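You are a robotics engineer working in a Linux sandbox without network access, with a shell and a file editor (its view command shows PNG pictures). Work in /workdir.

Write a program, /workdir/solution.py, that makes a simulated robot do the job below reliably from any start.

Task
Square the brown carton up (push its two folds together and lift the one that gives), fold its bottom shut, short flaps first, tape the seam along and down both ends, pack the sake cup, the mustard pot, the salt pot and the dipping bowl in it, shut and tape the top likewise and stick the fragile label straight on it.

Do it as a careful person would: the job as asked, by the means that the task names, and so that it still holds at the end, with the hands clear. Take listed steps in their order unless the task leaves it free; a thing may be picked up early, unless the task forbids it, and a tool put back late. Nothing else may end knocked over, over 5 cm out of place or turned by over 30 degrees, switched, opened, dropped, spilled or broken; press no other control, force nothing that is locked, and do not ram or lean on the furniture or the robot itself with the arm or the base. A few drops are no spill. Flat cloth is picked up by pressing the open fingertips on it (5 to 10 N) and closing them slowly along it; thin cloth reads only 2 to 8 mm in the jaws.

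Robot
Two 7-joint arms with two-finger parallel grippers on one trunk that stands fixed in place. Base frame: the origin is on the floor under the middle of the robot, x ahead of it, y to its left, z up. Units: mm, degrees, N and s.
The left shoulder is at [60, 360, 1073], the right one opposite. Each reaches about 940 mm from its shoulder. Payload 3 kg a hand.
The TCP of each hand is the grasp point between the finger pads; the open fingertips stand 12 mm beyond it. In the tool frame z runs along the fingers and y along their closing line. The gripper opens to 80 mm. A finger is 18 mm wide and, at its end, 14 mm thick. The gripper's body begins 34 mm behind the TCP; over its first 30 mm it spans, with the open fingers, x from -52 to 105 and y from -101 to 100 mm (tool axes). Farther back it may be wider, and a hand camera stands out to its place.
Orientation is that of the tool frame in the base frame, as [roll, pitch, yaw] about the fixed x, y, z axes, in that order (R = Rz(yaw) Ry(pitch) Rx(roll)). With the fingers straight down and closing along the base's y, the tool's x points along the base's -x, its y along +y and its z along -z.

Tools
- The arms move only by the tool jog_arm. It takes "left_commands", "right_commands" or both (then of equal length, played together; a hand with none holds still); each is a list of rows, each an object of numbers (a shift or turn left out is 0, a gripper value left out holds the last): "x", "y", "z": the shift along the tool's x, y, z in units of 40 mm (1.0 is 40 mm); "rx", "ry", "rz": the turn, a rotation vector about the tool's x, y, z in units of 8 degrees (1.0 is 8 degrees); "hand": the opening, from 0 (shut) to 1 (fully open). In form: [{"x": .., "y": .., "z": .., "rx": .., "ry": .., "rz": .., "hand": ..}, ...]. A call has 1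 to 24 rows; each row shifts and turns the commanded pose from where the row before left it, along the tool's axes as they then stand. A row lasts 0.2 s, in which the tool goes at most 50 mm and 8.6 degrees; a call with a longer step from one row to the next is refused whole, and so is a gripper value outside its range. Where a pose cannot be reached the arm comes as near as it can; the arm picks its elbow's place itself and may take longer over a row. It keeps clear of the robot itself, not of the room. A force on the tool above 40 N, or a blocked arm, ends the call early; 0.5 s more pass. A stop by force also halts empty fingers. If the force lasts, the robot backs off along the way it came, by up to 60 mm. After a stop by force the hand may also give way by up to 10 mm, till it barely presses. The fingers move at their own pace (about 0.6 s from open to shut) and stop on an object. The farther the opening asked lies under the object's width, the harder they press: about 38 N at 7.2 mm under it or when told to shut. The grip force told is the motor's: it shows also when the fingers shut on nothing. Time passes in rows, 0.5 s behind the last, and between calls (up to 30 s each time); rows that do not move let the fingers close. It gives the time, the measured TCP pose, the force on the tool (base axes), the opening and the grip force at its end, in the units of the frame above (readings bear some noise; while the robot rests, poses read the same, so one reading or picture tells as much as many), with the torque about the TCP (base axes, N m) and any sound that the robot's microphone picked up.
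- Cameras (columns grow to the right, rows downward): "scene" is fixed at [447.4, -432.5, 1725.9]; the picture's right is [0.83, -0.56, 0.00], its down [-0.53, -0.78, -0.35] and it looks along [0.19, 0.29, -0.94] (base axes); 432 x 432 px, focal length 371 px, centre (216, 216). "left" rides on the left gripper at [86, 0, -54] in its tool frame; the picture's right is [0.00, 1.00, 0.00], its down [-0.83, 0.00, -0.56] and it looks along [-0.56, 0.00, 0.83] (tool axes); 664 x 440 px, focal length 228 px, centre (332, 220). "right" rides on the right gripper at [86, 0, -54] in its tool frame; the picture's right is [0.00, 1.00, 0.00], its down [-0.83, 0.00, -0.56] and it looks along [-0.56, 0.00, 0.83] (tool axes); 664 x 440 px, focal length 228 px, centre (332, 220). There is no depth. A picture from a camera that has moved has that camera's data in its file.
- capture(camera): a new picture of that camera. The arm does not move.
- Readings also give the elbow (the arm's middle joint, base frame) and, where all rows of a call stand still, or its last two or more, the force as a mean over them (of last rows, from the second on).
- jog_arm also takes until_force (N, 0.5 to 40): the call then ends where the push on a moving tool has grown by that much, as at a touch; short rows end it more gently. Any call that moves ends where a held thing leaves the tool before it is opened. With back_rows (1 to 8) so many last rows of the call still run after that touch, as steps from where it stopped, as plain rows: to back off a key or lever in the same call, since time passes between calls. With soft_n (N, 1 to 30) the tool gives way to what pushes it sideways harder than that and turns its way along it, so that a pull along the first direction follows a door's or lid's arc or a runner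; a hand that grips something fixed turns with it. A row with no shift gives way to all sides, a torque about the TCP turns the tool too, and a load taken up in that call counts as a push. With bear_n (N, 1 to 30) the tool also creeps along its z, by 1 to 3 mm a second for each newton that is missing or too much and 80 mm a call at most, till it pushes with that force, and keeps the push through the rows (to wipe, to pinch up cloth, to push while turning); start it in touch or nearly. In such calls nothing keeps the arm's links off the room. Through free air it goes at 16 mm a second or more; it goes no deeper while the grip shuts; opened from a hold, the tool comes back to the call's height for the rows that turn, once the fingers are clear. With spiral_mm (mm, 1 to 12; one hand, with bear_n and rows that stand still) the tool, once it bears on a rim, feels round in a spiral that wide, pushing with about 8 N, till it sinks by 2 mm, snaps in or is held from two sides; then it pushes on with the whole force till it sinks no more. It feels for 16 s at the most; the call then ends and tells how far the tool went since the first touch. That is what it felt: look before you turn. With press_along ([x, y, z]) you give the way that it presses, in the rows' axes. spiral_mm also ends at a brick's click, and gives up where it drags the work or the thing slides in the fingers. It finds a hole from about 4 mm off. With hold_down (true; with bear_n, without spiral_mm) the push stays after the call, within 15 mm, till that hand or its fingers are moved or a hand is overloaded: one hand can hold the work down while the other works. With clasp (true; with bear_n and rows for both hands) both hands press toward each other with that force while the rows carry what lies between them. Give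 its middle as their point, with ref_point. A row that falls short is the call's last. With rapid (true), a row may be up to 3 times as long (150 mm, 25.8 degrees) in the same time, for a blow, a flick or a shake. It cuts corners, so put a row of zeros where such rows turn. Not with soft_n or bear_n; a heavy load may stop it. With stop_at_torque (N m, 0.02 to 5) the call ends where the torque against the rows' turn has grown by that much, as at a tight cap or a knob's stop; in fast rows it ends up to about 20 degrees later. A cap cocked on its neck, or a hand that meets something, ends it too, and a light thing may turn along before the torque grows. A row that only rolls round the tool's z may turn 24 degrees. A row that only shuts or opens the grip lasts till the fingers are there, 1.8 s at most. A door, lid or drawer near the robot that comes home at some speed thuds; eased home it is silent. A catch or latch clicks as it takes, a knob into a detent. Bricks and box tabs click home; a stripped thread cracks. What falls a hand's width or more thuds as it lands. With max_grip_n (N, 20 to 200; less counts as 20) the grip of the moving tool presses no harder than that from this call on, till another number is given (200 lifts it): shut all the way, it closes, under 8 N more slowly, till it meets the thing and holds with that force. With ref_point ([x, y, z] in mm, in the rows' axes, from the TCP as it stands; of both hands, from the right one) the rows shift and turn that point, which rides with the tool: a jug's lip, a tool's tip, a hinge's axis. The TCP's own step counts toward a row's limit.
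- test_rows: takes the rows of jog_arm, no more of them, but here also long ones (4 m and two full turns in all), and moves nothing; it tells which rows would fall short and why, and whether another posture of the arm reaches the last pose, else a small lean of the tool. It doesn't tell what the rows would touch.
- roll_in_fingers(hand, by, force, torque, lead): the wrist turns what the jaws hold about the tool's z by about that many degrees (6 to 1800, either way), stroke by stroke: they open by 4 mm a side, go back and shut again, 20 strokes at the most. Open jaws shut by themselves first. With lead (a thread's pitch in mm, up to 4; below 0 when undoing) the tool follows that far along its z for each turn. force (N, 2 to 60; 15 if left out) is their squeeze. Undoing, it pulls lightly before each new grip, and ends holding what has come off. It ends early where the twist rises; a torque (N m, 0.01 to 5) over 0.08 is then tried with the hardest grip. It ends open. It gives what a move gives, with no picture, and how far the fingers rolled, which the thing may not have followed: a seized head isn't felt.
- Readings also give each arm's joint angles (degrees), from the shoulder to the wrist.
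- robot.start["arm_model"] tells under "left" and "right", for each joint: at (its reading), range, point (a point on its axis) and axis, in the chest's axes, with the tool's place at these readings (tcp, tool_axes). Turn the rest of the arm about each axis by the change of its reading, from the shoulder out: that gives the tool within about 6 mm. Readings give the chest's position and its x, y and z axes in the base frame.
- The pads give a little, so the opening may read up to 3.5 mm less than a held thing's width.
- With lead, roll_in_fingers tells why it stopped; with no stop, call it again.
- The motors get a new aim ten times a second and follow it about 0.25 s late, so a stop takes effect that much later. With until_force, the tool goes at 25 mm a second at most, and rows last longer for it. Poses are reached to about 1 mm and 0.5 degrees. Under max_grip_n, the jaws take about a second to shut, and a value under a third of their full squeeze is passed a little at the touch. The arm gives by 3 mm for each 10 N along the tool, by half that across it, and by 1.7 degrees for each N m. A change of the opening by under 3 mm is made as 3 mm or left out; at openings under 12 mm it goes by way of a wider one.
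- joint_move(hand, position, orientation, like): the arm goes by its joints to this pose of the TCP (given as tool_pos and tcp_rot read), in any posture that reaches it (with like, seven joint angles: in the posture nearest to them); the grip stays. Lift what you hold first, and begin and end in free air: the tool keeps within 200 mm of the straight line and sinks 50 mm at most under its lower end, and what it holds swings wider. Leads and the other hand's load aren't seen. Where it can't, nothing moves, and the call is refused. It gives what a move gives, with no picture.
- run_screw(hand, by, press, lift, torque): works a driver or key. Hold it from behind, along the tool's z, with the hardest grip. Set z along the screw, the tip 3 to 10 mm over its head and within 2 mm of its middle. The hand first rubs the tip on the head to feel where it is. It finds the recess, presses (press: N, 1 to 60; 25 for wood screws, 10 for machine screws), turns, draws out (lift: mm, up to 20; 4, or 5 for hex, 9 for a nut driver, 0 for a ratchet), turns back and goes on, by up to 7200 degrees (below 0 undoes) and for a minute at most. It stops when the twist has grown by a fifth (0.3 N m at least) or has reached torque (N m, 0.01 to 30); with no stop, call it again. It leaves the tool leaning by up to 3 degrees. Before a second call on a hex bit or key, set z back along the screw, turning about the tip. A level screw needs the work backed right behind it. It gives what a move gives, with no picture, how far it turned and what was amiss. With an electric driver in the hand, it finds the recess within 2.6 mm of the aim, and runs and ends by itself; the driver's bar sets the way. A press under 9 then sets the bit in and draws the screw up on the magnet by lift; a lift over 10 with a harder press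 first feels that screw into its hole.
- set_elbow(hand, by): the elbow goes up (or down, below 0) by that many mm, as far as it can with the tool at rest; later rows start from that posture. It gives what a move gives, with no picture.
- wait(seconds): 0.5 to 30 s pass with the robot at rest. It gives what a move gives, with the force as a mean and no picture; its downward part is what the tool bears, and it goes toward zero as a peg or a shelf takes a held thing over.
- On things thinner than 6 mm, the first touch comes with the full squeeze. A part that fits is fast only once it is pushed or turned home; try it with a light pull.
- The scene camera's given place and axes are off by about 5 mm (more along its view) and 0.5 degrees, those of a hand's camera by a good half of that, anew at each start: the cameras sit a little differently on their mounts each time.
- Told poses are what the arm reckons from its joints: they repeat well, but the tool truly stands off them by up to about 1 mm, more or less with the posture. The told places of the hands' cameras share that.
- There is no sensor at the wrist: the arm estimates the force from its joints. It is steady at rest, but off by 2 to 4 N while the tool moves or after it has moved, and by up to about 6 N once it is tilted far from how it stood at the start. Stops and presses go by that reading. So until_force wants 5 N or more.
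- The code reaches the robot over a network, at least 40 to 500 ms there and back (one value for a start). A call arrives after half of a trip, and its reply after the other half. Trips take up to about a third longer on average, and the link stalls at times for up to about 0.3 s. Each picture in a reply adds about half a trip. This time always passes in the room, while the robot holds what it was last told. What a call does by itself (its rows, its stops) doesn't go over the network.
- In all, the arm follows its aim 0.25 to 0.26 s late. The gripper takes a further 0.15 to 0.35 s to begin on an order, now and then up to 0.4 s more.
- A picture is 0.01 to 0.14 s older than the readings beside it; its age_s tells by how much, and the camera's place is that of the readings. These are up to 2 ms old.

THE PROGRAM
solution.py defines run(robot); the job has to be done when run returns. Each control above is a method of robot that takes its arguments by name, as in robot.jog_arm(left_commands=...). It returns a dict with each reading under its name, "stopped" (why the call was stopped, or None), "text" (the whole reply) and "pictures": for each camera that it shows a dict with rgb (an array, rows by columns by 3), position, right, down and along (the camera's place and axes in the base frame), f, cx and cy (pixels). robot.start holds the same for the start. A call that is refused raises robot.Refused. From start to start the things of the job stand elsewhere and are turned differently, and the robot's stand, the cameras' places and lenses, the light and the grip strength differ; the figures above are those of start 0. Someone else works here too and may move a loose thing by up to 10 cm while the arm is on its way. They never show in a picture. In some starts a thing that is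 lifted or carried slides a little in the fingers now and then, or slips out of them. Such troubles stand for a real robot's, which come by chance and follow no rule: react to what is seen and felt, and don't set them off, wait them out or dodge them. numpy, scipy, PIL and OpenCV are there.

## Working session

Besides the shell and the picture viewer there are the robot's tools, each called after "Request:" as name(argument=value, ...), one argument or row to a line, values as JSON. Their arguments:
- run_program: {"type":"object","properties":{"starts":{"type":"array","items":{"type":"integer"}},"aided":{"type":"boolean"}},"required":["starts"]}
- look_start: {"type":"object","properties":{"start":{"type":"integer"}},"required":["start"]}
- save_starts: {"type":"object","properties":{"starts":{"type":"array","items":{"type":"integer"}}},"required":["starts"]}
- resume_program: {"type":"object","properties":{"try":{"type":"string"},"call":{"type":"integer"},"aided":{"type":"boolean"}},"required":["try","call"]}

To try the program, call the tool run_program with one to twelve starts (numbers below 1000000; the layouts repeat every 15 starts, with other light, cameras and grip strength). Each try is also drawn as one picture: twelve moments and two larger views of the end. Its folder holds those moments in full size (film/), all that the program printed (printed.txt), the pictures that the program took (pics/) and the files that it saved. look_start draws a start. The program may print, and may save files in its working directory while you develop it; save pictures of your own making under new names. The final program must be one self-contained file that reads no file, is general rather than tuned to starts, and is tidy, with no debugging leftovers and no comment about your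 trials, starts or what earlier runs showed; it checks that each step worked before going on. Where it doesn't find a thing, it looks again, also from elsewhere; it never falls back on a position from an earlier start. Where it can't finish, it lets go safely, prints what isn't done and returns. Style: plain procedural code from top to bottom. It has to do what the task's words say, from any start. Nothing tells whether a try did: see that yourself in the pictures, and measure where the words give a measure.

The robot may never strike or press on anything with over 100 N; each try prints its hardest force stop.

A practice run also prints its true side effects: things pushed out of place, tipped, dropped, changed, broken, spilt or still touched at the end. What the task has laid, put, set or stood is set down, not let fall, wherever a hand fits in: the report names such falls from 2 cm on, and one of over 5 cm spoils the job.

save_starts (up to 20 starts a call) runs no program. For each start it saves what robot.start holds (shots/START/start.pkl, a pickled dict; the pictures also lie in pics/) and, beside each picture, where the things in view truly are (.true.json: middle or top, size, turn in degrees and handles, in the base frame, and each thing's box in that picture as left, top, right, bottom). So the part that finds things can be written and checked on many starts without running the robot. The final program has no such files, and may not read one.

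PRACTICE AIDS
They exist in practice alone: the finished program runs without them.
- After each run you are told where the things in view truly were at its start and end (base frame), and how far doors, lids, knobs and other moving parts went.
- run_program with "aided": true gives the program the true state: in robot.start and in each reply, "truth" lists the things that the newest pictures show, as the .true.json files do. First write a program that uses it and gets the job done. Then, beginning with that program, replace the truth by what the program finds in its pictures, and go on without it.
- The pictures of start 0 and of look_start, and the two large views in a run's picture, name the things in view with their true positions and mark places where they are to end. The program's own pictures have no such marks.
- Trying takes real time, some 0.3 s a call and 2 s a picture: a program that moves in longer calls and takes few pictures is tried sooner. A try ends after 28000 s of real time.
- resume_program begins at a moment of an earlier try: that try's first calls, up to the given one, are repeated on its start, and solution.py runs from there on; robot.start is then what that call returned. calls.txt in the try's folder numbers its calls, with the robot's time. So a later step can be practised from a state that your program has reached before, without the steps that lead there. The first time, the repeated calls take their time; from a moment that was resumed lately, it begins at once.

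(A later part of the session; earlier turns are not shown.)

```bash
cd /workdir && sed -n 420,860p solution.py
```

```text
    head = {1: outline(circle(36, 9.5, 54.5, 37), 99, RED), -1: outline(plate, 22, GREY),
            0: np.vstack([outline(rim, 99, CLAY, False) for rim in rims])}[side]
    w, middle = -17.25 * side, 29 if side else 19
    place = fit(views, np.vstack([head, outline(rectangle(-153, -28, w - 13, w + 13, middle + 6), 25, RED)]), guess, spans, 10)[0]
    handle = [corner for z in (-13, 13) for corner in rectangle(-153.5, -28, w - 10.75, w + 10.75, middle + z)]
    edges = [np.vstack([head, silhouette(view, place, handle, 15, RED)]) for view in views]
    place, score = fit(views, edges, place, (4, 4, 4), 2)
    return place[:3] if score > (0.45 if side else 0.37) else None


def find_label(views, guess, spans, height=FEEDER):
    """The label's middle and the heading from its free end to its red band."""
    edges = np.vstack([outline(rectangle(-57, 57, -38, 38, height), 19, LIGHT),
                       outline(rectangle(25, 52, -33, 33, height), 19, RED)])
    place, score = fit(views, edges, guess, spans, 8)
    return place[:3] if score > 0.48 else None


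def pot_of_colour(shade):
    miss, name = min((np.linalg.norm((shade - colour) / (0.17, 0.25)), name) for name, (_, _, colour) in POTS.items())
    return name if miss < 1 else None


def find_pot(views, name, guess, spans):
    """A pot is a dark mouth in a rim of its own colour. Taken against the carton's, that holds in any light."""
    def mouth(pot, wider=0):
        return circle(0, 0, POTS[pot][0], POTS[pot][1] + wider)

    def likeness(pot, peak):
        place, score = fit(views, outline(mouth(pot), 99, DARK), peak, (9, 9), 1.5)
        glaze = np.vstack([colours(view, mouth(pot, 2.5) + on_table(place)) - state["card"][view["hand"]] for view in views])
        return score if len(glaze) and pot_of_colour(np.median(glaze, 0)) == pot else 0, pot, *place[:3]

    places = vec(*[(guess[0] + dx, guess[1] + dy, 0, 0) for dx in np.arange(-spans[0], spans[0] + 1, 4)
                   for dy in np.arange(-spans[1], spans[1] + 1, 4)])
    scores, found = match(views, [outline(mouth(name), 99, DARK)] * len(views), places, 5), []
    for _ in range(8):
        peak = places[scores.argmax()]
        scores[np.linalg.norm(places - peak, axis=1) < 25] = -1
        found.append(max(likeness(pot, peak) for pot in POTS))
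    return next((vec(*place) for score, pot, *place in sorted(found, reverse=True) if pot == name and score > 0.55), None)


def pot_edges(view, name, place, mouth, lean):
    """The sleeve's edges, the outline and the mouth of a pot at about this place that leans toward the heading mouth."""
    (height, radius, glaze), R, sight = POTS[name], turn(toward(mouth + 90), lean), unit(view["eye"] - on_table(place))
    profile = (-8.5, 26), (8.5, 26), (height / 2, radius), (height / 2, radius + 2.5), (-height / 2, 11), (7 - height / 2, 20)
    rings = [vec(*circle(0, 0, *ring)) @ R.T + Z * 27 for ring in profile]
    sleeve = np.vstack([outline(rings[0], 99, LIGHT), outline(rings[1], 99, (0, *10 * unit(vec(*glaze) - SLEEVE)))])
    edges = [sleeve[np.cross(sleeve[:, 3:6], R[:, 2]) @ sight > 0.2], silhouette(view, place, np.vstack(rings), 8, ANY)]
    return np.vstack(edges + [outline(rings[2], 99, DARK)] * int(R[:, 2] @ sight > 0.4))


def find_fallen_pot(views, name, solids):
    """A pot that has rolled over shows as a ball where none of the solids is. Gives its place and its axis."""
    balls, fits = [], []
    for tile in itertools.product(range(570, 960, 40), np.arange(-200, state["rolls"][0] + 40, 40)):
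        rings = [circle(0, 0, 0, 26) @ axes(view["eye"] - on_table(tile), X).T + Z * 24 for view in views]
        edges = [np.vstack([outline(ring, 99, contrast) for contrast in (CLAY, ANY, ANY)]) for ring in rings]
        places = vec(*[(tile[0] + dx, tile[1] + dy, 0, 0) for dx, dy in itertools.product(range(-20, 20, 2), repeat=2)])
        scores = match(views, edges, places, 6) * (gap_to(places + (0, 0, state["table"], 20), solids) > 0)
        balls.append((scores.max(), *places[scores.argmax(), :3]))
    for (_, *ball), mouth, lean in itertools.product(sorted(balls)[-3:], range(0, 360, 15), (52, 90, 126)):
        place, score = fit(views, [pot_edges(view, name, ball, mouth, lean) for view in views], ball, (9, 9), 3)
        fits.append((score, *place[:3], mouth, lean))
    score, *place, mouth, lean = max(fits)
    if score > 0.62:
        return vec(*place), turn(toward(mouth + 90), lean) @ Z
    score, *place = max(balls)   # upside down, it shows neither its mouth nor its glaze
    return (vec(*place), -Z) if score > 0.53 else None


def find_rolls(views, left_of, right_of):
    """The y of both paper rolls' axes, which lie beyond these. If they don't show, they are taken to lie close by."""
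    lowest, highest, edges = left_of + 40, right_of - 40 + ROLLS_APART, []
    middle = (lowest + highest) / 2
    for view in views:
        axis = vec(0, 0 if view["hand"] == "left" else -ROLLS_APART, ROLL_HEIGHT)
        sight = (view["eye"] - on_table((0, middle)) - axis) * (0, 1, 1)
        angle = np.degrees(np.arccos(ROLL_RADIUS / np.linalg.norm(sight)))
        flanks = [axis + turn(X, side * angle) @ unit(sight) * ROLL_RADIUS for side in (1, -1)]
        edges.append(np.vstack([outline([flank - X * 100, flank + X * 100], 15, ANY, False) for flank in flanks]))
    place, score = fit(views, edges, (800, middle), (0, abs(highest - middle)), 2)
    return (place[1], place[1] - ROLLS_APART) if score > 0.6 else (left_of + 80, right_of - 120)


def find_roll_front(views):
    """The x of the end plate that stands ahead of the left paper roll. If it doesn't show, the roll fills the bench."""
    arc = [Z * ROLL_HEIGHT + vec(20, ROLL_RADIUS * cos(angle), ROLL_RADIUS * sin(angle)) for angle in range(30, 151, 6)]
    edges = np.vstack([outline(arc, 99, (2, 0, 4), False), outline(rectangle(0, 14, -60, 60, 91), 8, ANY)])
    place, score = fit(views, edges, (650, state["rolls"][0]), (100, 0), 2)
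    return place[0] if score > 0.46 else 400


def box_faces(base, short, long, skew=0):
    """Walls and upper flaps of the standing carton, each as (corner, side, side). The flaps' angles count inward
    from upright; skew is by how much the corners are off square."""
    walls, flaps = [], []
    for heading in (0, 90, 180, 270):
        out, along, end = toward(heading), toward(heading + 90), heading % 180 == 0
        depth, half = (HALF_LENGTH, HALF_WIDTH) if end else (HALF_WIDTH, HALF_LENGTH)
        hinge, angle = (base + WALL, short) if end else (base + WALL + BOARD, long)
        walls.append((out * (depth + BOARD) - along * (half + BOARD), along * 2 * (half + BOARD), Z * hinge))
        flaps.append((out * (depth + 2) - along * (half - 2) + Z * (hinge + BOARD * sin(angle)), along * 2 * (half - 2),
                      (Z * cos(angle) - out * sin(angle)) * FLAP))
    return vec(*walls, *flaps) @ vec(X, toward(90 + skew), Z)


def unhidden(rows, view, place, faces):
    """Those rows of an outline that none of the faces hides from the camera."""
    eye = turn(Z, -place[2]) @ (view["eye"] - on_table(place))
    keep = np.ones(len(rows), bool)
    for corner, a, b in faces:
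        to_face = np.linalg.inv(np.column_stack([a, b, unit(np.cross(a, b))]))
        start, end = (rows[:, :3] - corner) @ to_face.T, to_face @ (eye - corner)
        crossing = (start + (end - start) * start[:, 2:] / (start[:, 2:] - end[2]))[:, :2]
        keep &= (start[:, 2] * np.sign(end[2]) > -1) | (abs(crossing - 0.5) > 0.505).any(1)
    return rows[keep]


def find_box(views, guess, spans, shape):
    def fit_faces(place, skew, with_flaps, spans, step):
        faces = box_faces(*shape, skew)
        rows = [outline([c + b, c, c + a], 20 if with_flaps else 10, ANY, False) for c, a, b in faces[:4]]
        if shape[2] == 90:
            rows.append(outline([(*c[:2], shape[0] + HEIGHT - 1) for c, _, _ in faces[:4]], 10, ANY))
        elif with_flaps:
            rows += [outline([c, c + b, c + a + b, c + a], 20, ANY, False) for c, a, b in faces[4:]]
        return fit(views, [unhidden(np.vstack(rows), view, place, faces) for view in views], place, spans, step)

    rough = fit_faces(guess, 0, True, spans, 4)[0]
    place, score = max((fit_faces(rough, skew, False, (3, 3, 1.5), 1.5) for skew in range(-5, 6)), key=lambda found: found[1])
    return place[:3], score


def survey():
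    """Look at the bench from several sides, calibrate the hand cameras and find the things of the job."""
    views = [make_view(hand, state["reading"]["pictures"][hand]) for hand in HANDS]
    stations = [((600, 180, 1100, 180, 12), (600, -350, 1100, 180, 12)),
                ((640, 90, 1040, 90, 10), (640, -260, 1040, 120, 10)),
                ((780, 160, 1060, 0, 30), (780, -380, 1060, 360, 30)),
                ((700, 250, 1010, 150, 30), (720, -480, 1010, 240, 30))]
    for offset in (vec(0, 0, 0), vec(-50, -60, 60)):
        for pair in stations:
            move(*[eye_at(station[:3] + offset, tilted(*station[3:])) for station in pair])
            views += [look(hand) for hand in HANDS]
        heights = calibrate(views)
        heights = heights[(heights > 550) & (heights < 900)]
        commonest = max(heights, key=lambda z: (abs(heights - z) < 3).sum())
        state["table"] = np.percentile(heights[abs(heights - commonest) < 16], 25)
        flat = find_flat(views[3::2], (740, -220, -90), (120, 300, 40), 12)
        if flat is None:
            continue
        state["table"] += flat[3]
        state["box"] = flat[:3]
        card = vec(*[local(flat, u, w, 12) for u in range(-150, 151, 30) for w in range(-100, 101, 25)])
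        state["card"] = {hand: np.median(np.vstack([colours(view, card) for view in views[k::2]]), 0)
                         for k, hand in enumerate(HANDS)}
        state["gun"] = find_gun(views[3::2], (820, -540, 5), (170, 250, 55))
        state["label"] = find_label(views[2::2], (860, 180, 0), (110, 250, 45))
        state["pots"] = {name: find_pot(views[2:], name, (750, 100), (220, 400)) for name in POTS}
        if all(place is not None for place in (state["gun"], state["label"], *state["pots"].values())):
            leftmost = max(state["label"][1] + 35, *(place[1] for place in state["pots"].values()))
            state["rolls"], state["gun home"] = find_rolls(views, leftmost, state["gun"][1] - 50), state["gun"]
            state["roll front"] = find_roll_front(views[2::2])
            return
    raise RuntimeError("not all things of the job can be seen")


def station(hand, place):
    """A pose high beside the carton, from which the hand's camera sees it."""
    heading = 120 if hand == "left" else 240
    return drawn_in(hand, eye_at(on_table(place, 380) + toward(heading) * 280, tilted(heading, -8)))


def look_from_stations(place):
    try:
        move(*[station(hand, place) for hand in HANDS])
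    except OutOfReach:
        for hand in HANDS:
            travel(hand, station(hand, place), 260)
    for hand in HANDS:
        unwind(hand)
    return [look(hand) for hand in HANDS]


def locate_box(base, short, long):
    """Look at the standing carton with both hands and note where it is."""
    for offset, spans, least in (((0, 0, 0), (16, 16, 7), 0.53), ((-40, 0, 0), (110, 110, 20), 0.45)):
        place, score = find_box(look_from_stations(state["box"] + offset), state["box"], spans, (base, short, long))
        if score > least:
            state["box"] = place
            return place
    raise RuntimeError("the carton doesn't stand as it should")


def on_box(u, w, z):
    return local(state["box"], u, w, z)


# ---------------------------------------------------------------- room for the hand

def wrist(hand, pose):
    """Where the forearm ends, and the way from the tool's axis to there."""
    heel, along = pose[0] - pose[1][:, 2] * 207, pose[1][:, 2]
    back = unit(np.cross(np.cross(along, shoulder(hand) - heel), along))
    return heel + back * 88, back


def reach_to_spare(hand, pose):
    """The least of the mm left till the arm is stretched and the degrees left till the wrist is wound up or bent back."""
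    arm = wrist(hand, pose)[0] - shoulder(hand)
    wound = swing_and_heading(hand, pose[1])[1] - heading_of(arm) - (135 if hand == "left" else 225)
    slack, bend = ARM - np.linalg.norm(arm), np.degrees(np.arccos(unit(arm) @ pose[1][:, 2]))
    return min(slack, 155 - abs(wound), 2 * (bend - slack / 9))


def drawn_in(hand, pose):
    """The pose, moved toward the robot if the arm doesn't reach it."""
    while np.linalg.norm(arm := wrist(hand, pose)[0] - shoulder(hand)) > ARM - 2:
        pose = shifted(pose, -3 * toward(heading_of(arm)))
    return pose


def hand_balls(hand, pose):
    """Balls (x, y, z, radius) that fill the fingers, the gripper, its camera, the wrist and the forearm."""
    gap = pose[2] / 2
    balls = [(0, side * (gap + y), z, r) for side in (-1, 1) for y, z, r in ((7, 4, 10), (12, -18, 13))]
    balls += [(0, y, -54, 21) for y in range(-84, 85, 21)] + [(0, y, -80, 30) for y in (-75, 75)]
    balls += [(43 * cos(a), 43 * sin(a), -55, 11) for a in range(0, 360, 45)]
    balls += [(x, y, -59, 19) for x in (72, 98) for y in (-10, 10)] + [(0, 0, z, 52) for z in (-105, -155, -205)]
    balls = vec(*balls)
    balls[:, :3] = pose[0] + balls[:, :3] @ pose[1].T
    centre, back = wrist(hand, pose)
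    bracket = np.cross(pose[1][:, 2], back) * (-75 if hand == "left" else 75)
    forearm = unit(shoulder(hand) - centre)
    return np.vstack([balls, *[(*centre + shift, 55) for shift in (0, bracket, bracket + forearm * 80, forearm * 180)]])


def solid(place, half_u=0, half_w=0, top=0, rounded=0, bulge=0):
    """An obstacle: an upright rectangle, widened sideways by rounded, and across and upward by bulge."""
    return place, half_u, half_w, top, rounded, bulge


def gap_to(balls, solids):
    """For each ball, the room between it and the nearest solid."""
    gaps = np.full(len(balls), np.inf)
    for place, half_u, half_w, top, rounded, bulge in solids:
        u, w, z = ((balls[:, :3] - on_table(place)) @ np.column_stack([toward(place[2]), toward(place[2] + 90), Z])).T
        u, w, z = np.maximum([abs(u) - half_u, abs(w) - half_w, z - top], 1e-9)
        beyond = np.maximum(1 - bulge / np.hypot(w, z), 0)
        aside = np.maximum(np.hypot(u, w * beyond) - rounded, 0)
        gaps = np.minimum(gaps, np.hypot(aside, z * beyond) - balls[:, 3])
    return gaps


def fixtures():
    """The table, the feeder, its label and the paper rolls."""
    feeder = (*local(state["label"], 26, 0, 0)[:2], state["label"][2])
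    return [solid(feeder, 999, 999, -8), solid(feeder, 60, 60, 75), solid(state["label"], 58, 39, 76),
            *[solid((state["roll front"] + 400, y, 0), 400, 0, ROLL_HEIGHT, bulge=ROLL_RADIUS) for y in state["rolls"]]]


def other_pots(name):
    return [solid(place, top=POTS[other][0], rounded=POT_RADIUS) for other, place in state["pots"].items() if other != name]


def open_box(place):
    return [solid(place, HALF_LENGTH + 38, HALF_WIDTH + 4, 170), solid(place, HALF_LENGTH + 4, HALF_WIDTH + 54, 162)]


def obstacles(name):
    return fixtures() + other_pots(name) + state["standing"]


def pack_spot():
    """Where the carton is packed: as far from the pots as the tape gun and the left arm's reach allow."""
    return vec(676, np.clip(state["gun"][1] + 215, -260, -175), ACROSS)


# ---------------------------------------------------------------- handling pots

def pot_pose(place, heading, tilt, short, height, opening=70):
    """A hold of the pot at place, with the TCP at that height and that much short of the pot's axis."""
    return on_table(place, height) - toward(heading) * short * np.sign(tilt), tilted(heading, tilt), opening


def lifted(pose, height, opening=None):
    """The pose that much higher, and a little to the side that the wrist is on."""
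    way = 2 * Z - pose[1][:, 2]
    return shifted(pose, way / way[2] * min(height, 70) + Z * max(height - 70, 0), opening)


def best_hold(place, solids, hands=HANDS, tilts=(0, 15, 30, 45, 52), shorts=(0,), height=POT_GRIP, step=15, facing=None):
    """The roomiest way to hold a pot at a place, as (room, hand, heading, tilt, short, height)."""
    holds = []
    for hand, part, tilt, short in itertools.product(hands, range(15, 360, step), tilts, shorts):
        heading = LOWEST_HEADING[hand] // 15 * 15 + part
        if facing is not None and cos(heading - facing) < 0.9:
            continue
        pose = pot_pose(place, heading, tilt, short, height)
        room = reach_to_spare(hand, pose)
        room = min(room, gap_to(hand_balls(hand, pose), solids).min()) if room > 0 else -99
        ease = min(room, 22) + min(room, 5) - 0.06 * abs(tilt) - 0.01 * abs(heading - 180) - 0.8 * short
        holds.append((ease, room, hand, heading, tilt, short, height))
    return max(holds)[1:]


def travel(hand, pose, height):
    """Go up, across at that height over the table, and down to the pose. A wrist that winds up on the way is unwound."""
    def go():
        up, over = (shifted(end, Z * max(state["table"] + height - end[0][2], 0)) for end in (aim(hand), pose))
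        count = (rows_needed(hand, up, over, FREE_PACE, 7.5) + 2) // 3
        move_one(hand, [drawn_in(hand, between(hand, up, over, k / count) if k else up) for k in range(count + 1)] + [pose])

    try:
        go()
    except OutOfReach:
        if aim(hand)[0][2] < state["table"] + 140:
            raise
        unwind(hand)
        go()


def look_from(hand, point, R):
    travel(hand, drawn_in(hand, eye_at(point, R)), 260)
    return look(hand)


def drag(point, shift, solids=()):
    """Press the right fingertips on a thing's top at point, and slide it over the table."""
    def room(pose):
        return min(min(reach_to_spare("right", end), *gap_to(hand_balls("right", end)[4:], [*fixtures(), *solids]), 15)
                   for end in (pose, shifted(pose, shift)))

    press = max((tips_at(point, tilted(heading, tilt), 40, edge=9 if tilt < 0 else -9)
                 for tilt in (0, 15, 30, 45, 55, -30, -42) for heading in (*range(180, 361, 15), *range(165, 74, -15))), key=room)
    travel("right", shifted(press, Z * 12), 220)
    if move(right=shifted(press, -Z * 10), mm=1, until_force=8):
        move(right=[shifted(aim("right"), way - Z * 3.5) for way in (0, shift)], mm=6)
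    move(right=shifted(aim("right"), Z * 40), mm=10)


def stand_aside(hand):
    pose = on_table((480, 430 if hand == "left" else -450), 330), tilted(180), 80
    if np.linalg.norm(aim(hand)[0] - pose[0]) > 5:
        travel(hand, pose, 260)
        unwind(hand)


def let_go_safely(hand):
    """Set down what the hand still carries where it took it, open the fingers and draw them back."""
    with suppress(RuntimeError, state["robot"].Refused):
        if hand in state["taken at"] and width(hand) > 15 and state["reading"][hand + "_grasp_force"] > 8:
            travel(hand, shifted(state["taken at"][hand], Z * 25), 400)
            move_one(hand, shifted(state["taken at"][hand], -Z * 3), mm=2, until_force=7)
    with suppress(RuntimeError, state["robot"].Refused):
        let_go(hand, width(hand) + 12)
        move_one(hand, lifted(aim(hand), 150), mm=10)


def search_pots():
    """Look for the loose pots again, note where they are, and right one that has rolled over."""
    for attempt in range(9):
        stand_aside("right")
        views = [look_from("left", on_table((x, y), 380 - 5 * attempt), tilted(heading, 25))
                 for x, y, heading in ((600, 60, 150), (640, state["rolls"][0] - 130, 180), (780, 60, 0))]
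        found = {name: find_pot(views, name, (750, 100), (230, 420)) for name in state["pots"]}
        state["pots"].update({name: place for name, place in found.items() if place is not None})
        missing = next((name for name, place in found.items() if place is None), None)
        if missing is None:
            return
        fallen = find_fallen_pot(views, missing, obstacles(missing)[1:])
        if fallen is not None:
            try:
                right_pot(missing, *fallen)
            except Mishap as mishap:
                leave_pot(mishap.args[0])
    raise RuntimeError(f"the {missing} doesn't stand anywhere in sight")


def leave_pot(hand):
    let_go(hand, 70)
    move_one(hand, lifted(aim(hand), 60), mm=12)


def hover(name, hold):
    _, hand, *grip = hold
    stand_aside(HANDS[hand == "left"])
    travel(hand, lifted(pot_pose(state["pots"][name], *grip), 60, 80), 240)


def away_from_edge(name, hand):
    """The shift that takes a gripped pot clear of the table's front edge, over which it might roll if it slipped."""
    def free(shift):
        pose, ball = shifted(aim(hand), shift, 54), (*on_table(place + shift, 30), POT_RADIUS)
        return min(reach_to_spare(hand, pose), *gap_to(np.vstack([hand_balls(hand, pose), ball]), solids)) > 3

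    place, solids = state["pots"][name], obstacles(name)[1:]
    shifts = [toward(way) * far for way in range(-60, 61, 15) for far in range(0, 141, 20)]
    shifts.sort(key=lambda shift: np.linalg.norm(shift) / 3 - min(place[0] + shift[0], 700))
    return next(shift for shift in shifts if not shift.any() or all(free(shift * k / 4 + Z * 14) for k in range(1, 5)))


def grip_pot(name, hold, lift=True):
    _, hand, *grip = hold
    pose = pot_pose(state["pots"][name], *grip)
    move_one(hand, [lifted(pose, 40), pose], mm=8, until_force=12)
    if np.linalg.norm(aim(hand)[0] - pose[0]) < 4 and 30 < shut(hand, 25) < 58:
        state["taken at"][hand] = aim(hand)
        if lift:
            inward = shifted(lifted(aim(hand), 14), away_from_edge(name, hand))
            move_one(hand, [lifted(aim(hand), 14), inward, lifted(inward, 46)], mm=12)
        return True
    leave_pot(hand)
    return False


def put_pot(hand, pose):
    travel(hand, lifted(pose, 60), 240 if state["standing"] else 150)
    move_one(hand, lifted(pose, 7), mm=8)
    move_one(hand, lifted(pose, -0.3), mm=1, until_force=7)
    leave_pot(hand)


def pick_pot(name, hold, lift=True):
    """Take a pot and lift it a little. False if it isn't where it was noted; then its new place is noted."""
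    hover(name, hold)
    noted = state["pots"][name]
    place = find_pot([look(hold[1])], name, noted, (120, 120))
    if place is not None:
        state["pots"][name] = place
        if np.linalg.norm(place - noted) > 7:
            return False
        if grip_pot(name, hold, lift):
            return True
    search_pots()
    return False


def free_spot(name, hold, near):
```

```bash
cd /workdir && sed -n 860,1310p solution.py
```

```text
def free_spot(name, hold, near):
    """A free spot near that place where this hold can set the pot down, and the pose for that."""
    _, hand, _, tilt, short, height = hold
    front = min(640, *(place[0] for place in state["pots"].values()))
    spots = vec(*[(x, y, state["table"] + 30, POT_RADIUS)
                  for x in np.arange(front, 860, 12) for y in np.arange(-60, state["rolls"][0], 12)])
    room = np.minimum(gap_to(spots, fixtures()[1:] + other_pots(name)), gap_to(spots - (0, 0, 30, 0), state["keep out"]) + 20)
    wish = np.minimum(room, 50) - 0.12 * np.linalg.norm(spots[:, :2] - near, axis=1) + np.minimum(spots[:, 0] - 630, 0)
    spots = [spots[k] for k in np.argsort(-wish) if room[k] > 20 and np.linalg.norm(spots[k, :2] - state["pots"][name][:2]) > 25]
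    for spot in spots[:150]:
        room, _, *grip = best_hold(spot, obstacles(name), (hand,), (tilt,), (short,), height)
        if room > 6 and best_hold(spot, fixtures() + other_pots(name) + open_box(pack_spot()), tilts=(0, 30, 45))[0] > 6:
            return vec(*spot[:2], 0), pot_pose(spot, *grip, None)
    return None, None


def holds_for(names):
    """Ways to take one of these pots, the surest first: where it is tight, higher up and with the fingers' edges."""
    wide, tight = dict(shorts=(0, 8)), dict(tilts=(-30, -22, -14, -6, 2), step=5)
    for least, short, high in ((3, None, False), (2, 0, False), (-1, 0, True), (-2, 3, True), (-4, 6, True)):
        for name in names:
            way = wide if short is None else dict(tight, shorts=(short,), height=HIGHEST_GRIP[name] if high else POT_GRIP + 2)
            holds = sorted((best_hold(state["pots"][name], obstacles(name), (hand,), **way) for hand in HANDS), reverse=True)
            yield from ((name, hold) for hold in holds if hold[0] > least)


def ways_out(name):
    """Short slides of a pot over free table as (room for a hand at the end, shift), the roomiest first."""
    place, solids, ways = state["pots"][name], obstacles(name), []
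    for shift in (toward(way) * far for far in (45, 70, 100) for way in range(0, 360, 15)):
        balls = vec(*[(*on_table(place + shift * part, 20), POT_RADIUS - 2) for part in (0.25, 0.5, 0.75, 1)])
        if (place + shift)[0] > 620 and gap_to(balls, solids[1:] + (state["standing"] or state["keep out"][:1])).min() > 0:
            ways.append((best_hold(place + shift, solids, tilts=(0, 30, 45))[0], shift))
    return sorted(ways, key=lambda way: -way[0])


def slide_pot(name, hold):
    """Slide a pot to where it can be held better. False if there is no way to such a place."""
    room, hand, *grip = hold
    for room_there, shift in ways_out(name):
        poses = [pot_pose(state["pots"][name] + shift * part, *grip, 70 if part == 1 else 50) for part in (0.33, 0.66, 1)]
        on_the_way = min(min(reach_to_spare(hand, pose), *gap_to(hand_balls(hand, pose), obstacles(name))) for pose in poses)
        if room_there > 5 and on_the_way > min(room, 2) - 1:
            if pick_pot(name, hold, lift=False):
                move_one(hand, [shifted(aim(hand), Z + way) for way in (0, shift)], mm=4, until_force=15)
                state["pots"][name] = state["pots"][name] + shift
                leave_pot(hand)
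            return True
    return False


def shift_pot(names, near):
    """Carry the first of these pots that a hand has room for to a free spot. Held by its shoulder, a pot may
    slip out, so it is rather slid."""
    for name, hold in holds_for(names):
        if hold[5] > POTS[name][0] and slide_pot(name, hold):
            return True
        spot, pose = free_spot(name, hold, near)
        if spot is None:
            continue
        if pick_pot(name, hold):
            put_pot(hold[1], pose)
            state["pots"][name] = spot
            state["shifted"].append(name)
        return True
    return False


def right_pot(name, place, axis):
    """Take a fallen pot with the hand leaning one way, and set it down leaning the other way, as upright as may be.
    Where there is no room for that, any hold brings it into the open."""
    def best_turn(hold):
        held = tilted(*hold[2:4]).T @ axis
        return max(((tilted(hold[2], tilt) @ held)[2] - abs(tilt - hold[3]) / 2000, tilt) for tilt in range(-30, 53, 2))

    state["pots"][name] = place
    holds = [best_hold(place, obstacles(name), tilts=(tilt,), facing=heading_of(axis) + side)
             for tilt in (-30, 52, -15, 35, 0, 20) for side in range(0, 360, 45)]
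    roomy = sorted((hold for hold in holds if hold[0] > 1), key=best_turn, reverse=True)
    for hold in itertools.chain(roomy, (hold for _, hold in holds_for([name]))):
        pose = free_spot(name, (*hold[:3], best_turn(hold)[1], 0, POT_GRIP + hold[4]), (740, place[1]))[1]
        if pose is not None:
            hover(name, hold)
            if grip_pot(name, hold):
                put_pot(hold[1], pose)
            return
    raise RuntimeError(f"no hand can get at the {name}, which has rolled over")


def hook_pot(name):
    """Put one fingertip into a pot that no hold has room for, and slide it to where there is more."""
    def room(hook):
        hand, poses = hook[0], [shifted(hook[1], shift * part) for part in (0, 0.5, 1)]
        return min(min(12, reach_to_spare(hand, pose), *gap_to(hand_balls(hand, pose), solids)) for pose in poses)

    place, solids = state["pots"][name], obstacles(name)
    mouth = on_table(place, POTS[name][0] - 6)
    hooks = [(hand, tips_at(mouth + toward(heading + side) * 47, tilted(heading, tilt), 80))
             for tilt, hand, heading, side in itertools.product((0, -8, 15, -16, 32, -28), HANDS, range(0, 360, 10), (90, -90))]
    for _, shift in ways_out(name)[:3]:
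        hand, pose = hook = max(hooks, key=room)
        if room(hook) > -4:
            stand_aside(HANDS[hand == "left"])
            travel(hand, lifted(pose, 60), 240)
            move_one(hand, lifted(pose, 14), mm=8)
            move_one(hand, pose, mm=2, until_force=6)
            move_one(hand, shifted(aim(hand), shift), mm=4, until_force=15)
            move_one(hand, lifted(aim(hand), 60), mm=8)
            search_pots()
            return True
    return False


def free_pots(names):
    """Shift one of these pots toward the packing place. Failing that, slide one out of its corner, or shift
    another pot away, the least handled and nearest first."""
    def rank(other):
        distance = min(np.linalg.norm(state["pots"][other] - state["pots"][name]) for name in names)
        return other in names, state["shifted"].count(other), distance

    fresh = [name for name in names if state["shifted"][-2:] != [name, name]]
    cornered = (name for name in names if best_hold(state["pots"][name], fixtures() + state["standing"], shorts=(0, 8))[0] < 3)
    require(shift_pot(fresh, (640, pack_spot()[1] + 290))
            or any(hook_pot(name) for name in cornered)
            or any(shift_pot([other], (600, state["rolls"][0])) for other in sorted(state["pots"], key=rank)),
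            f"no hand can get at the {names[0]}")


def clear_pots(keep_out):
    """Move those pots that stand where the carton needs room, or that it would shut off."""
    def in_the_way(name):
        place = state["pots"][name]
        return (gap_to(vec((*on_table(place), POT_RADIUS)), keep_out)[0] < 0
                or best_hold(place, fixtures() + open_box(pack_spot()))[0] < 4)

    state["keep out"], state["standing"] = keep_out, []
    for _ in range(20):
        names = [name for name in POTS if in_the_way(name)]
        if not names:
            return
        try:
            free_pots(names)
        except Mishap as mishap:
            leave_pot(mishap.args[0])
            search_pots()
    raise RuntimeError("the pots could not be moved out of the carton's way")


# ---------------------------------------------------------------- squaring the carton up

def within_reach(flat):
    """Where the flat carton has to lie for the left hand to reach its left fold."""
    way = (shoulder("left") - local(flat, -195, 0, 0)) * (1, 1, 0)
    return flat + unit(way) * max(np.linalg.norm(way) - 755, 0)


def lying_spot():
    return vec(660, np.clip(state["gun"][1] + 225, -240, -165), -25)


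def carton_way():
    """The parts of the table that the carton and the fingers pass over till it stands."""
    flat, near, lying = state["box"], within_reach(state["box"]), lying_spot()
    parts = np.linspace(0, 1, 6)
    return ([solid(flat + (near - flat) * part, 181, 127, rounded=8) for part in parts]
            + [solid(near + (lying - near) * part, 80, 127, rounded=12) for part in parts]
            + [solid(near, 222, 100, rounded=6), solid(lying, 112, 127, rounded=12), solid((*WORK_SPOT, 0), rounded=150)])


def locate_flat():
    for shift in (-70, -130):
        view = look_from("right", on_table(state["box"], 330) + X * shift, tilted(180, 20))
        flat = find_flat([view], state["box"], (110, 110, 20), 0)
        if flat is not None:
            moved = np.linalg.norm(flat[:3] - state["box"])
            state["box"] = flat[:3]
            return moved
    raise RuntimeError("the flat carton can't be seen")


def make_room():
    """Clear the pots out of the carton's way and draw it within reach of both hands."""
    for _ in range(5):
        clear_pots(carton_way())
        stand_aside("left")
        if locate_flat() > 10:
            continue
        flat, near = state["box"], within_reach(state["box"])
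        if np.linalg.norm(near - flat) < 12:
            return
        drag(local(flat, 0, 0, 10), near - flat)
        state["box"] = near
    raise RuntimeError("the flat carton could not be brought within reach")


def at_folds(place, front, side, squeeze=1, left_tilt=0, right_tilt=0):
    """Both hands' poses against the two folds, while the lower walls rise at these angles from their shared edge."""
    u, edge = toward(place[2]), local(place, 0, 0, BOARD)
    inward = u * cos((side - front) / 2) + Z * sin((side - front) / 2)
    corner = BOARD * sin((front + side) / 2)
    left = edge + (Z * sin(front) - u * cos(front)) * 2 * HALF_LENGTH + inward * (0.75 * squeeze - corner)
    right = edge + (Z * sin(side) + u * cos(side)) * 2 * HALF_WIDTH - inward * (0.25 * squeeze - corner)
    left_axes, right_axes = tilted(place[2] + 180, -left_tilt), tilted(place[2], -right_tilt)
    return (left - left_axes @ vec(-9, 0, 9), left_axes, 50), (right - right_axes @ vec(-9, 0, 4), right_axes, 50)


def move_both(pairs, **options):
    return move(*map(list, zip(*pairs)), **options)


def feel_table(hand):
    """Touch the table under the upright fingers and tell its height."""
    require(move_one(hand, shifted(aim(hand), -Z * 14), mm=1, until_force=6), "the fingers don't feel the table")
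    height = measured(hand)[0][2] - 12
    move_one(hand, shifted(aim(hand), Z * 3))
    return height


def square_up():
    """Push the folds together, lift the left one, overbend the creases so that they stay, and lay the tube down."""
    flat, lying = state["box"], lying_spot()
    edge, middle, end = (vec(*local(place, u, 0, 0)[:2], place[2]) for place, u in ((flat, 30), (lying, 30), (lying, 105)))
    for hand, pose in zip(HANDS[::-1], at_folds(edge + toward(edge[2]) * 5, 0, 2, -26)[::-1]):
        travel(hand, shifted(pose, Z * 30), 200)
    move(*[shifted(aim(hand), -Z * 24) for hand in HANDS], mm=8)
    heights = [feel_table(hand) for hand in HANDS]
    require(max(abs(height - state["table"]) for height in heights) < 5, "a hand came down on the carton")
    state["table"] = np.mean(heights)
    move(*at_folds(edge, 0, 2, -20), mm=10)
    move(*at_folds(edge, 0, 2, 26), mm=4)
    rising = [(5, 2, 26), (12, 2, 24), (18, 4, 16), (22, 12, 6), (27, 22, 3), (35, 35, 2, 15, 5), (45, 45, 1, 25, 10)]
    move_both([at_folds(edge, *shape) for shape in rising], mm=9, deg=4)
    move_both([at_folds(edge + (middle - edge) * k / 6, 45, 45, 1, 25, 10) for k in range(1, 7)], mm=9, deg=4)
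    overbent = [(52, 52, 1, 28, 15), (58, 58, 1, 30, 18), (67, 67, 1, 30, 20)]
    move_both([at_folds(middle, *shape) for shape in overbent], mm=9, deg=4)
    call("wait", seconds=30)
    lowering = [(0, 56, 56, 28, 15), (0.1, 46, 56, 28, 10), (0.3, 35, 66, 30, 5), (0.5, 25, 75, 30, 0),
                (0.75, 14, 85, 30, 0), (1, 6, 91, 30, 0)]
    for part, front, side, *tilts in lowering:
        move(*at_folds(middle + (end - middle) * part, front, side, 1, *tilts), mm=9, deg=4)
    u = toward(lying[2])
    move(shifted(aim("left"), -u * 20), shifted(aim("right"), u * 25), mm=2)
    move([shifted(aim("left"), -u * 40 + Z * 10), shifted(aim("left"), -u * 50 + Z * 230)],
         shifted(aim("right"), u * 20 + Z * 80), mm=20)
    state["box"] = lying


def stand_up():
    """Take the lying tube by its upper near flap and stand it on its top flaps, bottom up."""
    def upended(part):
        height = 223 * sin(90 * part) + level * cos(90 * part) + 4 + 12 * part
        point = on_table(grip + (local(goal, 40, 76.75, 0) - grip) * part, height)
        return tips_at(point, turn(Z, (ACROSS - place[2]) * part) @ turn(u, -90 * part) @ R)

    goal, roof = vec(*WORK_SPOT, ACROSS), outline(rectangle(-106, 106, -127, 127, 157), 12, (4, 4, 2))
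    for attempt in range(4):
        views = look_from_stations(state["box"] + (40 - 20 * attempt, 0, 0))
        place, score = fit(views, roof, state["box"], (110, 110, 16, 10) if attempt else (70, 50, 8, 10), 5)
        if score < 0.4:
            continue
        u, w = toward(place[2]), toward(place[2] + 90)
        level, R = 155.25 + place[3], axes(w, Z)
        grip = local(place, 40, -97.5, level)
        stand_aside("left")
        move(right=[(grip - w * 60 + Z * 120, tilted(place[2] - 90, -10), 60), tips_at(grip - w * 50, R)])
        move(right=tips_at(grip, R), mm=15)
        if 2 < shut("right", 30) < 6:
            with suppress(Mishap):
                move(right=[upended(part) for part in np.linspace(0, 1, 13)], mm=15, deg=5)
                move(right=shifted(upended(1), -Z * 18), mm=2, until_force=6)
        done = np.degrees(np.arcsin(np.clip(-aim("right")[1][2, 2], 0, 1))) / 90
        let_go("right", 40)
        move(right=shifted(aim("right"), -60 * aim("right")[1][:, 2]), mm=15)
        if done > 0.65:
            state["box"] = place[:3] + (goal - place[:3]) * done
            return
    raise RuntimeError("the squared carton could not be stood up")


# ---------------------------------------------------------------- flaps

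def turn_box(shape, side, goal):
    """Slide the carton to a place by the flap on one side (given as a heading from the seam)."""
    base, short, long = shape
    depth, hinge, splay = (HALF_WIDTH, WALL + BOARD, -long / 2) if side else (HALF_LENGTH, WALL, -short / 2)

    def pinch(place, out=47, opening=None):
        n = toward(place[2] + side)
        flap = n * sin(splay) + Z * cos(splay)
        point = on_table(place, base + hinge) + n * (depth + BOARD / 2) + flap * out
        return tips_at(point, axes(-flap, n if side else -n), opening)

    for _ in range(4):
        start = locate_box(*shape)
        if (abs(start - goal) < (15, 15, 7)).all():
            return
        stand_aside("left")
        move(right=pinch(start, 110, 80))
        move(right=pinch(start), mm=12)
        if 2 < shut("right", 30) < 6:
            with suppress(Mishap):
                move(right=[shifted(pinch(place), Z) for place in np.linspace(start, goal, 8)], mm=15, deg=5)
            state["box"] = min(np.linspace(start, goal, 21), key=lambda place: np.linalg.norm(pinch(place)[0] - aim("right")[0]))
        let_go("right", 80)
        move(right=pinch(state["box"], 110), mm=15)
    raise RuntimeError("the carton could not be turned")


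def fold_short_flaps(base, start, end):
    """Plough both short flaps in with one finger each, and hold them far past level, since they spring back.
    False if they jam."""
    def plough(angle, away=0, up=0):
        radius, stand_off = np.interp(angle, (0, 50), (50, 36)), BOARD + 14 * max(cos(angle + 25), 0)
        poses = []
        for side in (-1, 1):
            R = turn(toward(state["box"][2] + 90), 25 * side) @ tilted(state["box"][2] - 90)
            pad = on_box(side * (HALF_LENGTH - radius * sin(angle) + stand_off * cos(angle) + away), 0,
                         base + WALL + radius * cos(angle) + stand_off * sin(angle) + up)
            poses.append(tips_at(pad - R[:, 1] * side * 40, R, 80))
        return poses

    move_both([plough(start, 25, 80), plough(start, 25)])
    if move_both([plough(angle) for angle in np.linspace(start, 36, 5)], mm=5, until_force=14):
        move_both([plough(start, 25), plough(start, 25, 80)], mm=12)
        return False
    move_both([plough(angle) for angle in np.linspace(48, end, 10)], mm=6)
    call("wait", seconds=25)
    move_both([plough(130), plough(110), plough(85), plough(60), plough(40, 0, 100)], mm=12)
    return True


def long_plough(base, side, angle, away=0, up=0):
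    radius, stand_off = np.interp(angle, (0, 90), (56, 50)), BOARD + 9 * abs(sin(angle - 52))
    point = on_box(0, side * (HALF_WIDTH - radius * sin(angle) + stand_off * cos(angle) + away),
                   base + WALL + BOARD + radius * cos(angle) + stand_off * sin(angle) + up)
    return tips_at(point, tilted(state["box"][2] + 90 * side, -38), 70)


def fold_long_flaps(base, start, hands):
    """Plough the long flaps on these hands' sides shut, and hold them there."""
    sides = {hand: 1 if hand == "left" else -1 for hand in hands}
    move(**{hand: [long_plough(base, side, start, 50, 80), long_plough(base, side, start, 35)] for hand, side in sides.items()})
    move(**{hand: [long_plough(base, side, angle) for angle in np.linspace(start, 96, 10)]
            for hand, side in sides.items()}, mm=6, deg=4)


def fold_long_flaps_over_pots():
    """Over the pots the short flaps can't be overbent. They would jam the first long flap unless they are held down."""
    press = tips_at(on_box(0, 55, WALL - 5), tilted(state["box"][2] + 90), 72)
    move([shifted(press, Z * 110), shifted(press, Z * 40)], long_plough(0, -1, -45, 50, 80))
    move(left=press, mm=6)
    fold_long_flaps(0, -45, ["right"])
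    move(left=shifted(press, Z * 90), mm=15)
    fold_long_flaps(0, -60, ["left"])


def hold_seam(base):
    """The left hand takes over both long flaps, astride the seam at its near end."""
    def astride(angle):
        point = on_box(-60, 62 - 62 * sin(angle) + BOARD * cos(angle), base + WALL + BOARD + 62 * cos(angle) + BOARD * sin(angle))
        return tips_at(point, tilted(state["box"][2] + 130, -38), 20, edge=9)

    call("wait", seconds=15)
    move(left=[long_plough(base, 1, 70), long_plough(base, 1, 40), astride(35)], mm=10, deg=4)
    move(left=[astride(angle) for angle in (55, 70, 80, 90, 95)], mm=6, deg=4)
    move(right=[long_plough(base, -1, 96, 40, 30), long_plough(base, -1, 96, 160, 90)], mm=20)


def splay_flaps(heading, depth, hinge, angle, start=-8):
    """Bend two opposite top flaps outward; heading points to the left hand's one."""
    def push(bend, up=0):
        radius, stand_off = np.interp(bend, (0, 90), (54, 50)), 9 * abs(cos(bend - 15))
        middle = on_table(state["box"], hinge + radius * cos(bend) + stand_off * sin(bend) + up)
        out = depth + radius * sin(bend) - stand_off * cos(bend)
        poses = [tips_at(middle + toward(way) * out, tilted(way, -15), 64) for way in (heading, heading + 180)]
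        return list(map(drawn_in, HANDS, poses)) if up else poses

    move_both([push(40, 110), push(start, 45)])
    move_both([push(bend) for bend in np.linspace(start, angle, 7)], mm=7)
    clear = min(12, angle - 37)   # the flaps follow the fingers part of the way back
    move_both([push(angle * 0.7), push(angle * 0.4), push(clear), push(clear, 60), push(40, 110)], mm=12)


def turn_over():
    """Clasp the carton by its long walls and roll it end over end in two quarter turns, setting it down between."""
    def clasp(u, z, roll, dip, gap):
        poses, rolled = [], turn(toward(state["box"][2] + 90), roll)
        for side in (1, -1):
            R = tilted(state["box"][2] + 90 * side, dip - 90)
            poses.append(tips_at(on_box(u, side * (HALF_WIDTH + BOARD + gap + 9 * abs(sin(dip))), z), rolled @ R, 60))
        return poses

    move_both([clasp(-45, 250, 0, 50, 50), clasp(-45, 150, 0, 12, 20)])
    move(*clasp(-45, 150, 0, 12, -4), mm=5)
    move(*clasp(-45, 160, 0, 10, -4), mm=5)
    state["box"] = vec(WORK_SPOT[0], np.clip(state["rolls"][0] - 480, -240, WORK_SPOT[1]), -6)   # the left wrist clears the roll
    move_both([clasp(-45, 200, 0, 0, -4), clasp(-30, 235, 20, 0, -4), clasp(0, 235, 70, 0, -4),
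               clasp(15, 200, 90, 0, -4), clasp(15, 165, 90, 0, -4)], mm=10, deg=5)
    move(*clasp(15, 152, 90, 0, -4), mm=3)
    move_both([clasp(15, 152, 90, 0, 15), clasp(-45, 152, 90, 0, 15)], mm=10)
    move(*clasp(-45, 152, 90, 0, -4), mm=5)
    move_both([clasp(-45, 180, 90, 0, -4), clasp(-30, 195, 110, 0, -4), clasp(0, 195, 150, 0, -4),
               clasp(20, 165, 180, 0, -4), clasp(20, 125, 180, -13, -4), clasp(20, 102, 180, -14, -4)], mm=10, deg=5)
    move(*clasp(20, 88, 180, -14, -4), mm=3)
    move_both([clasp(20, 90, 180, -14, 12), clasp(10, 150, 180, -25, 45), clasp(-10, 280, 180, -25, 80)], mm=15)
    state["box"] = state["box"] - toward(state["box"][2]) * 25
# ---------------------------------------------------------------- tape

def gun_grip(place, lift=0):
    return local(place, GUN_GRIP, -17, 29 + lift), tilted(place[2] + 180, GUN_TILT), None


def tail_grip(place, side=1):
    """A hold of the end of the gun's handle, from which it can swing."""
    return local(place, -130, -17 * side, 29 if side else 19), tilted(90 + (place[2] - 90) % 180), None


def shut_box():
    return solid(state["box"], HALF_LENGTH + BOARD, HALF_WIDTH + BOARD, SKIRT + HEIGHT)


def gun_room(pose):
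    """The room that the right hand, opened for the handle, has there from the paper roll and from the carton."""
    return [gap_to(hand_balls("right", shifted(pose, 0, 56)), [thing]).min() for thing in (fixtures()[-1], shut_box())]


def grippable(place, spare, grip=gun_grip):
    """The nearest place at which the hand gets at the gun's handle with that much to spare."""
    while np.linalg.norm(wrist("right", grip(place))[0] - shoulder("right")) > ARM - spare:
        place = place - X * 2
    while gun_room(grip(place))[1] < spare - 3:
        place = place - Y * 2
    while gun_room(grip(place))[0] < spare - 3:
        place = place + Y * 2
    return place


def grip_handle(pose):
    travel("right", shifted(pose, Z * 45, 56), 220)
    return not move(right=pose, mm=8, until_force=12) and shut("right", 20) > 19 and 19 < shut("right", 200) < 29


def locate_gun():
    for shift in (-130, -190):
        view = look_from("right", on_table(state["gun"], 300) + X * shift, tilted(180, 8))
        place = find_gun([view], state["gun"], (110, 110, 40))
        if place is not None:
            if np.linalg.norm((place - state["gun"])[:2]) > 35:   # someone else has given it a new place
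                state["gun home"] = place
            state["gun"] = place
            return place
```

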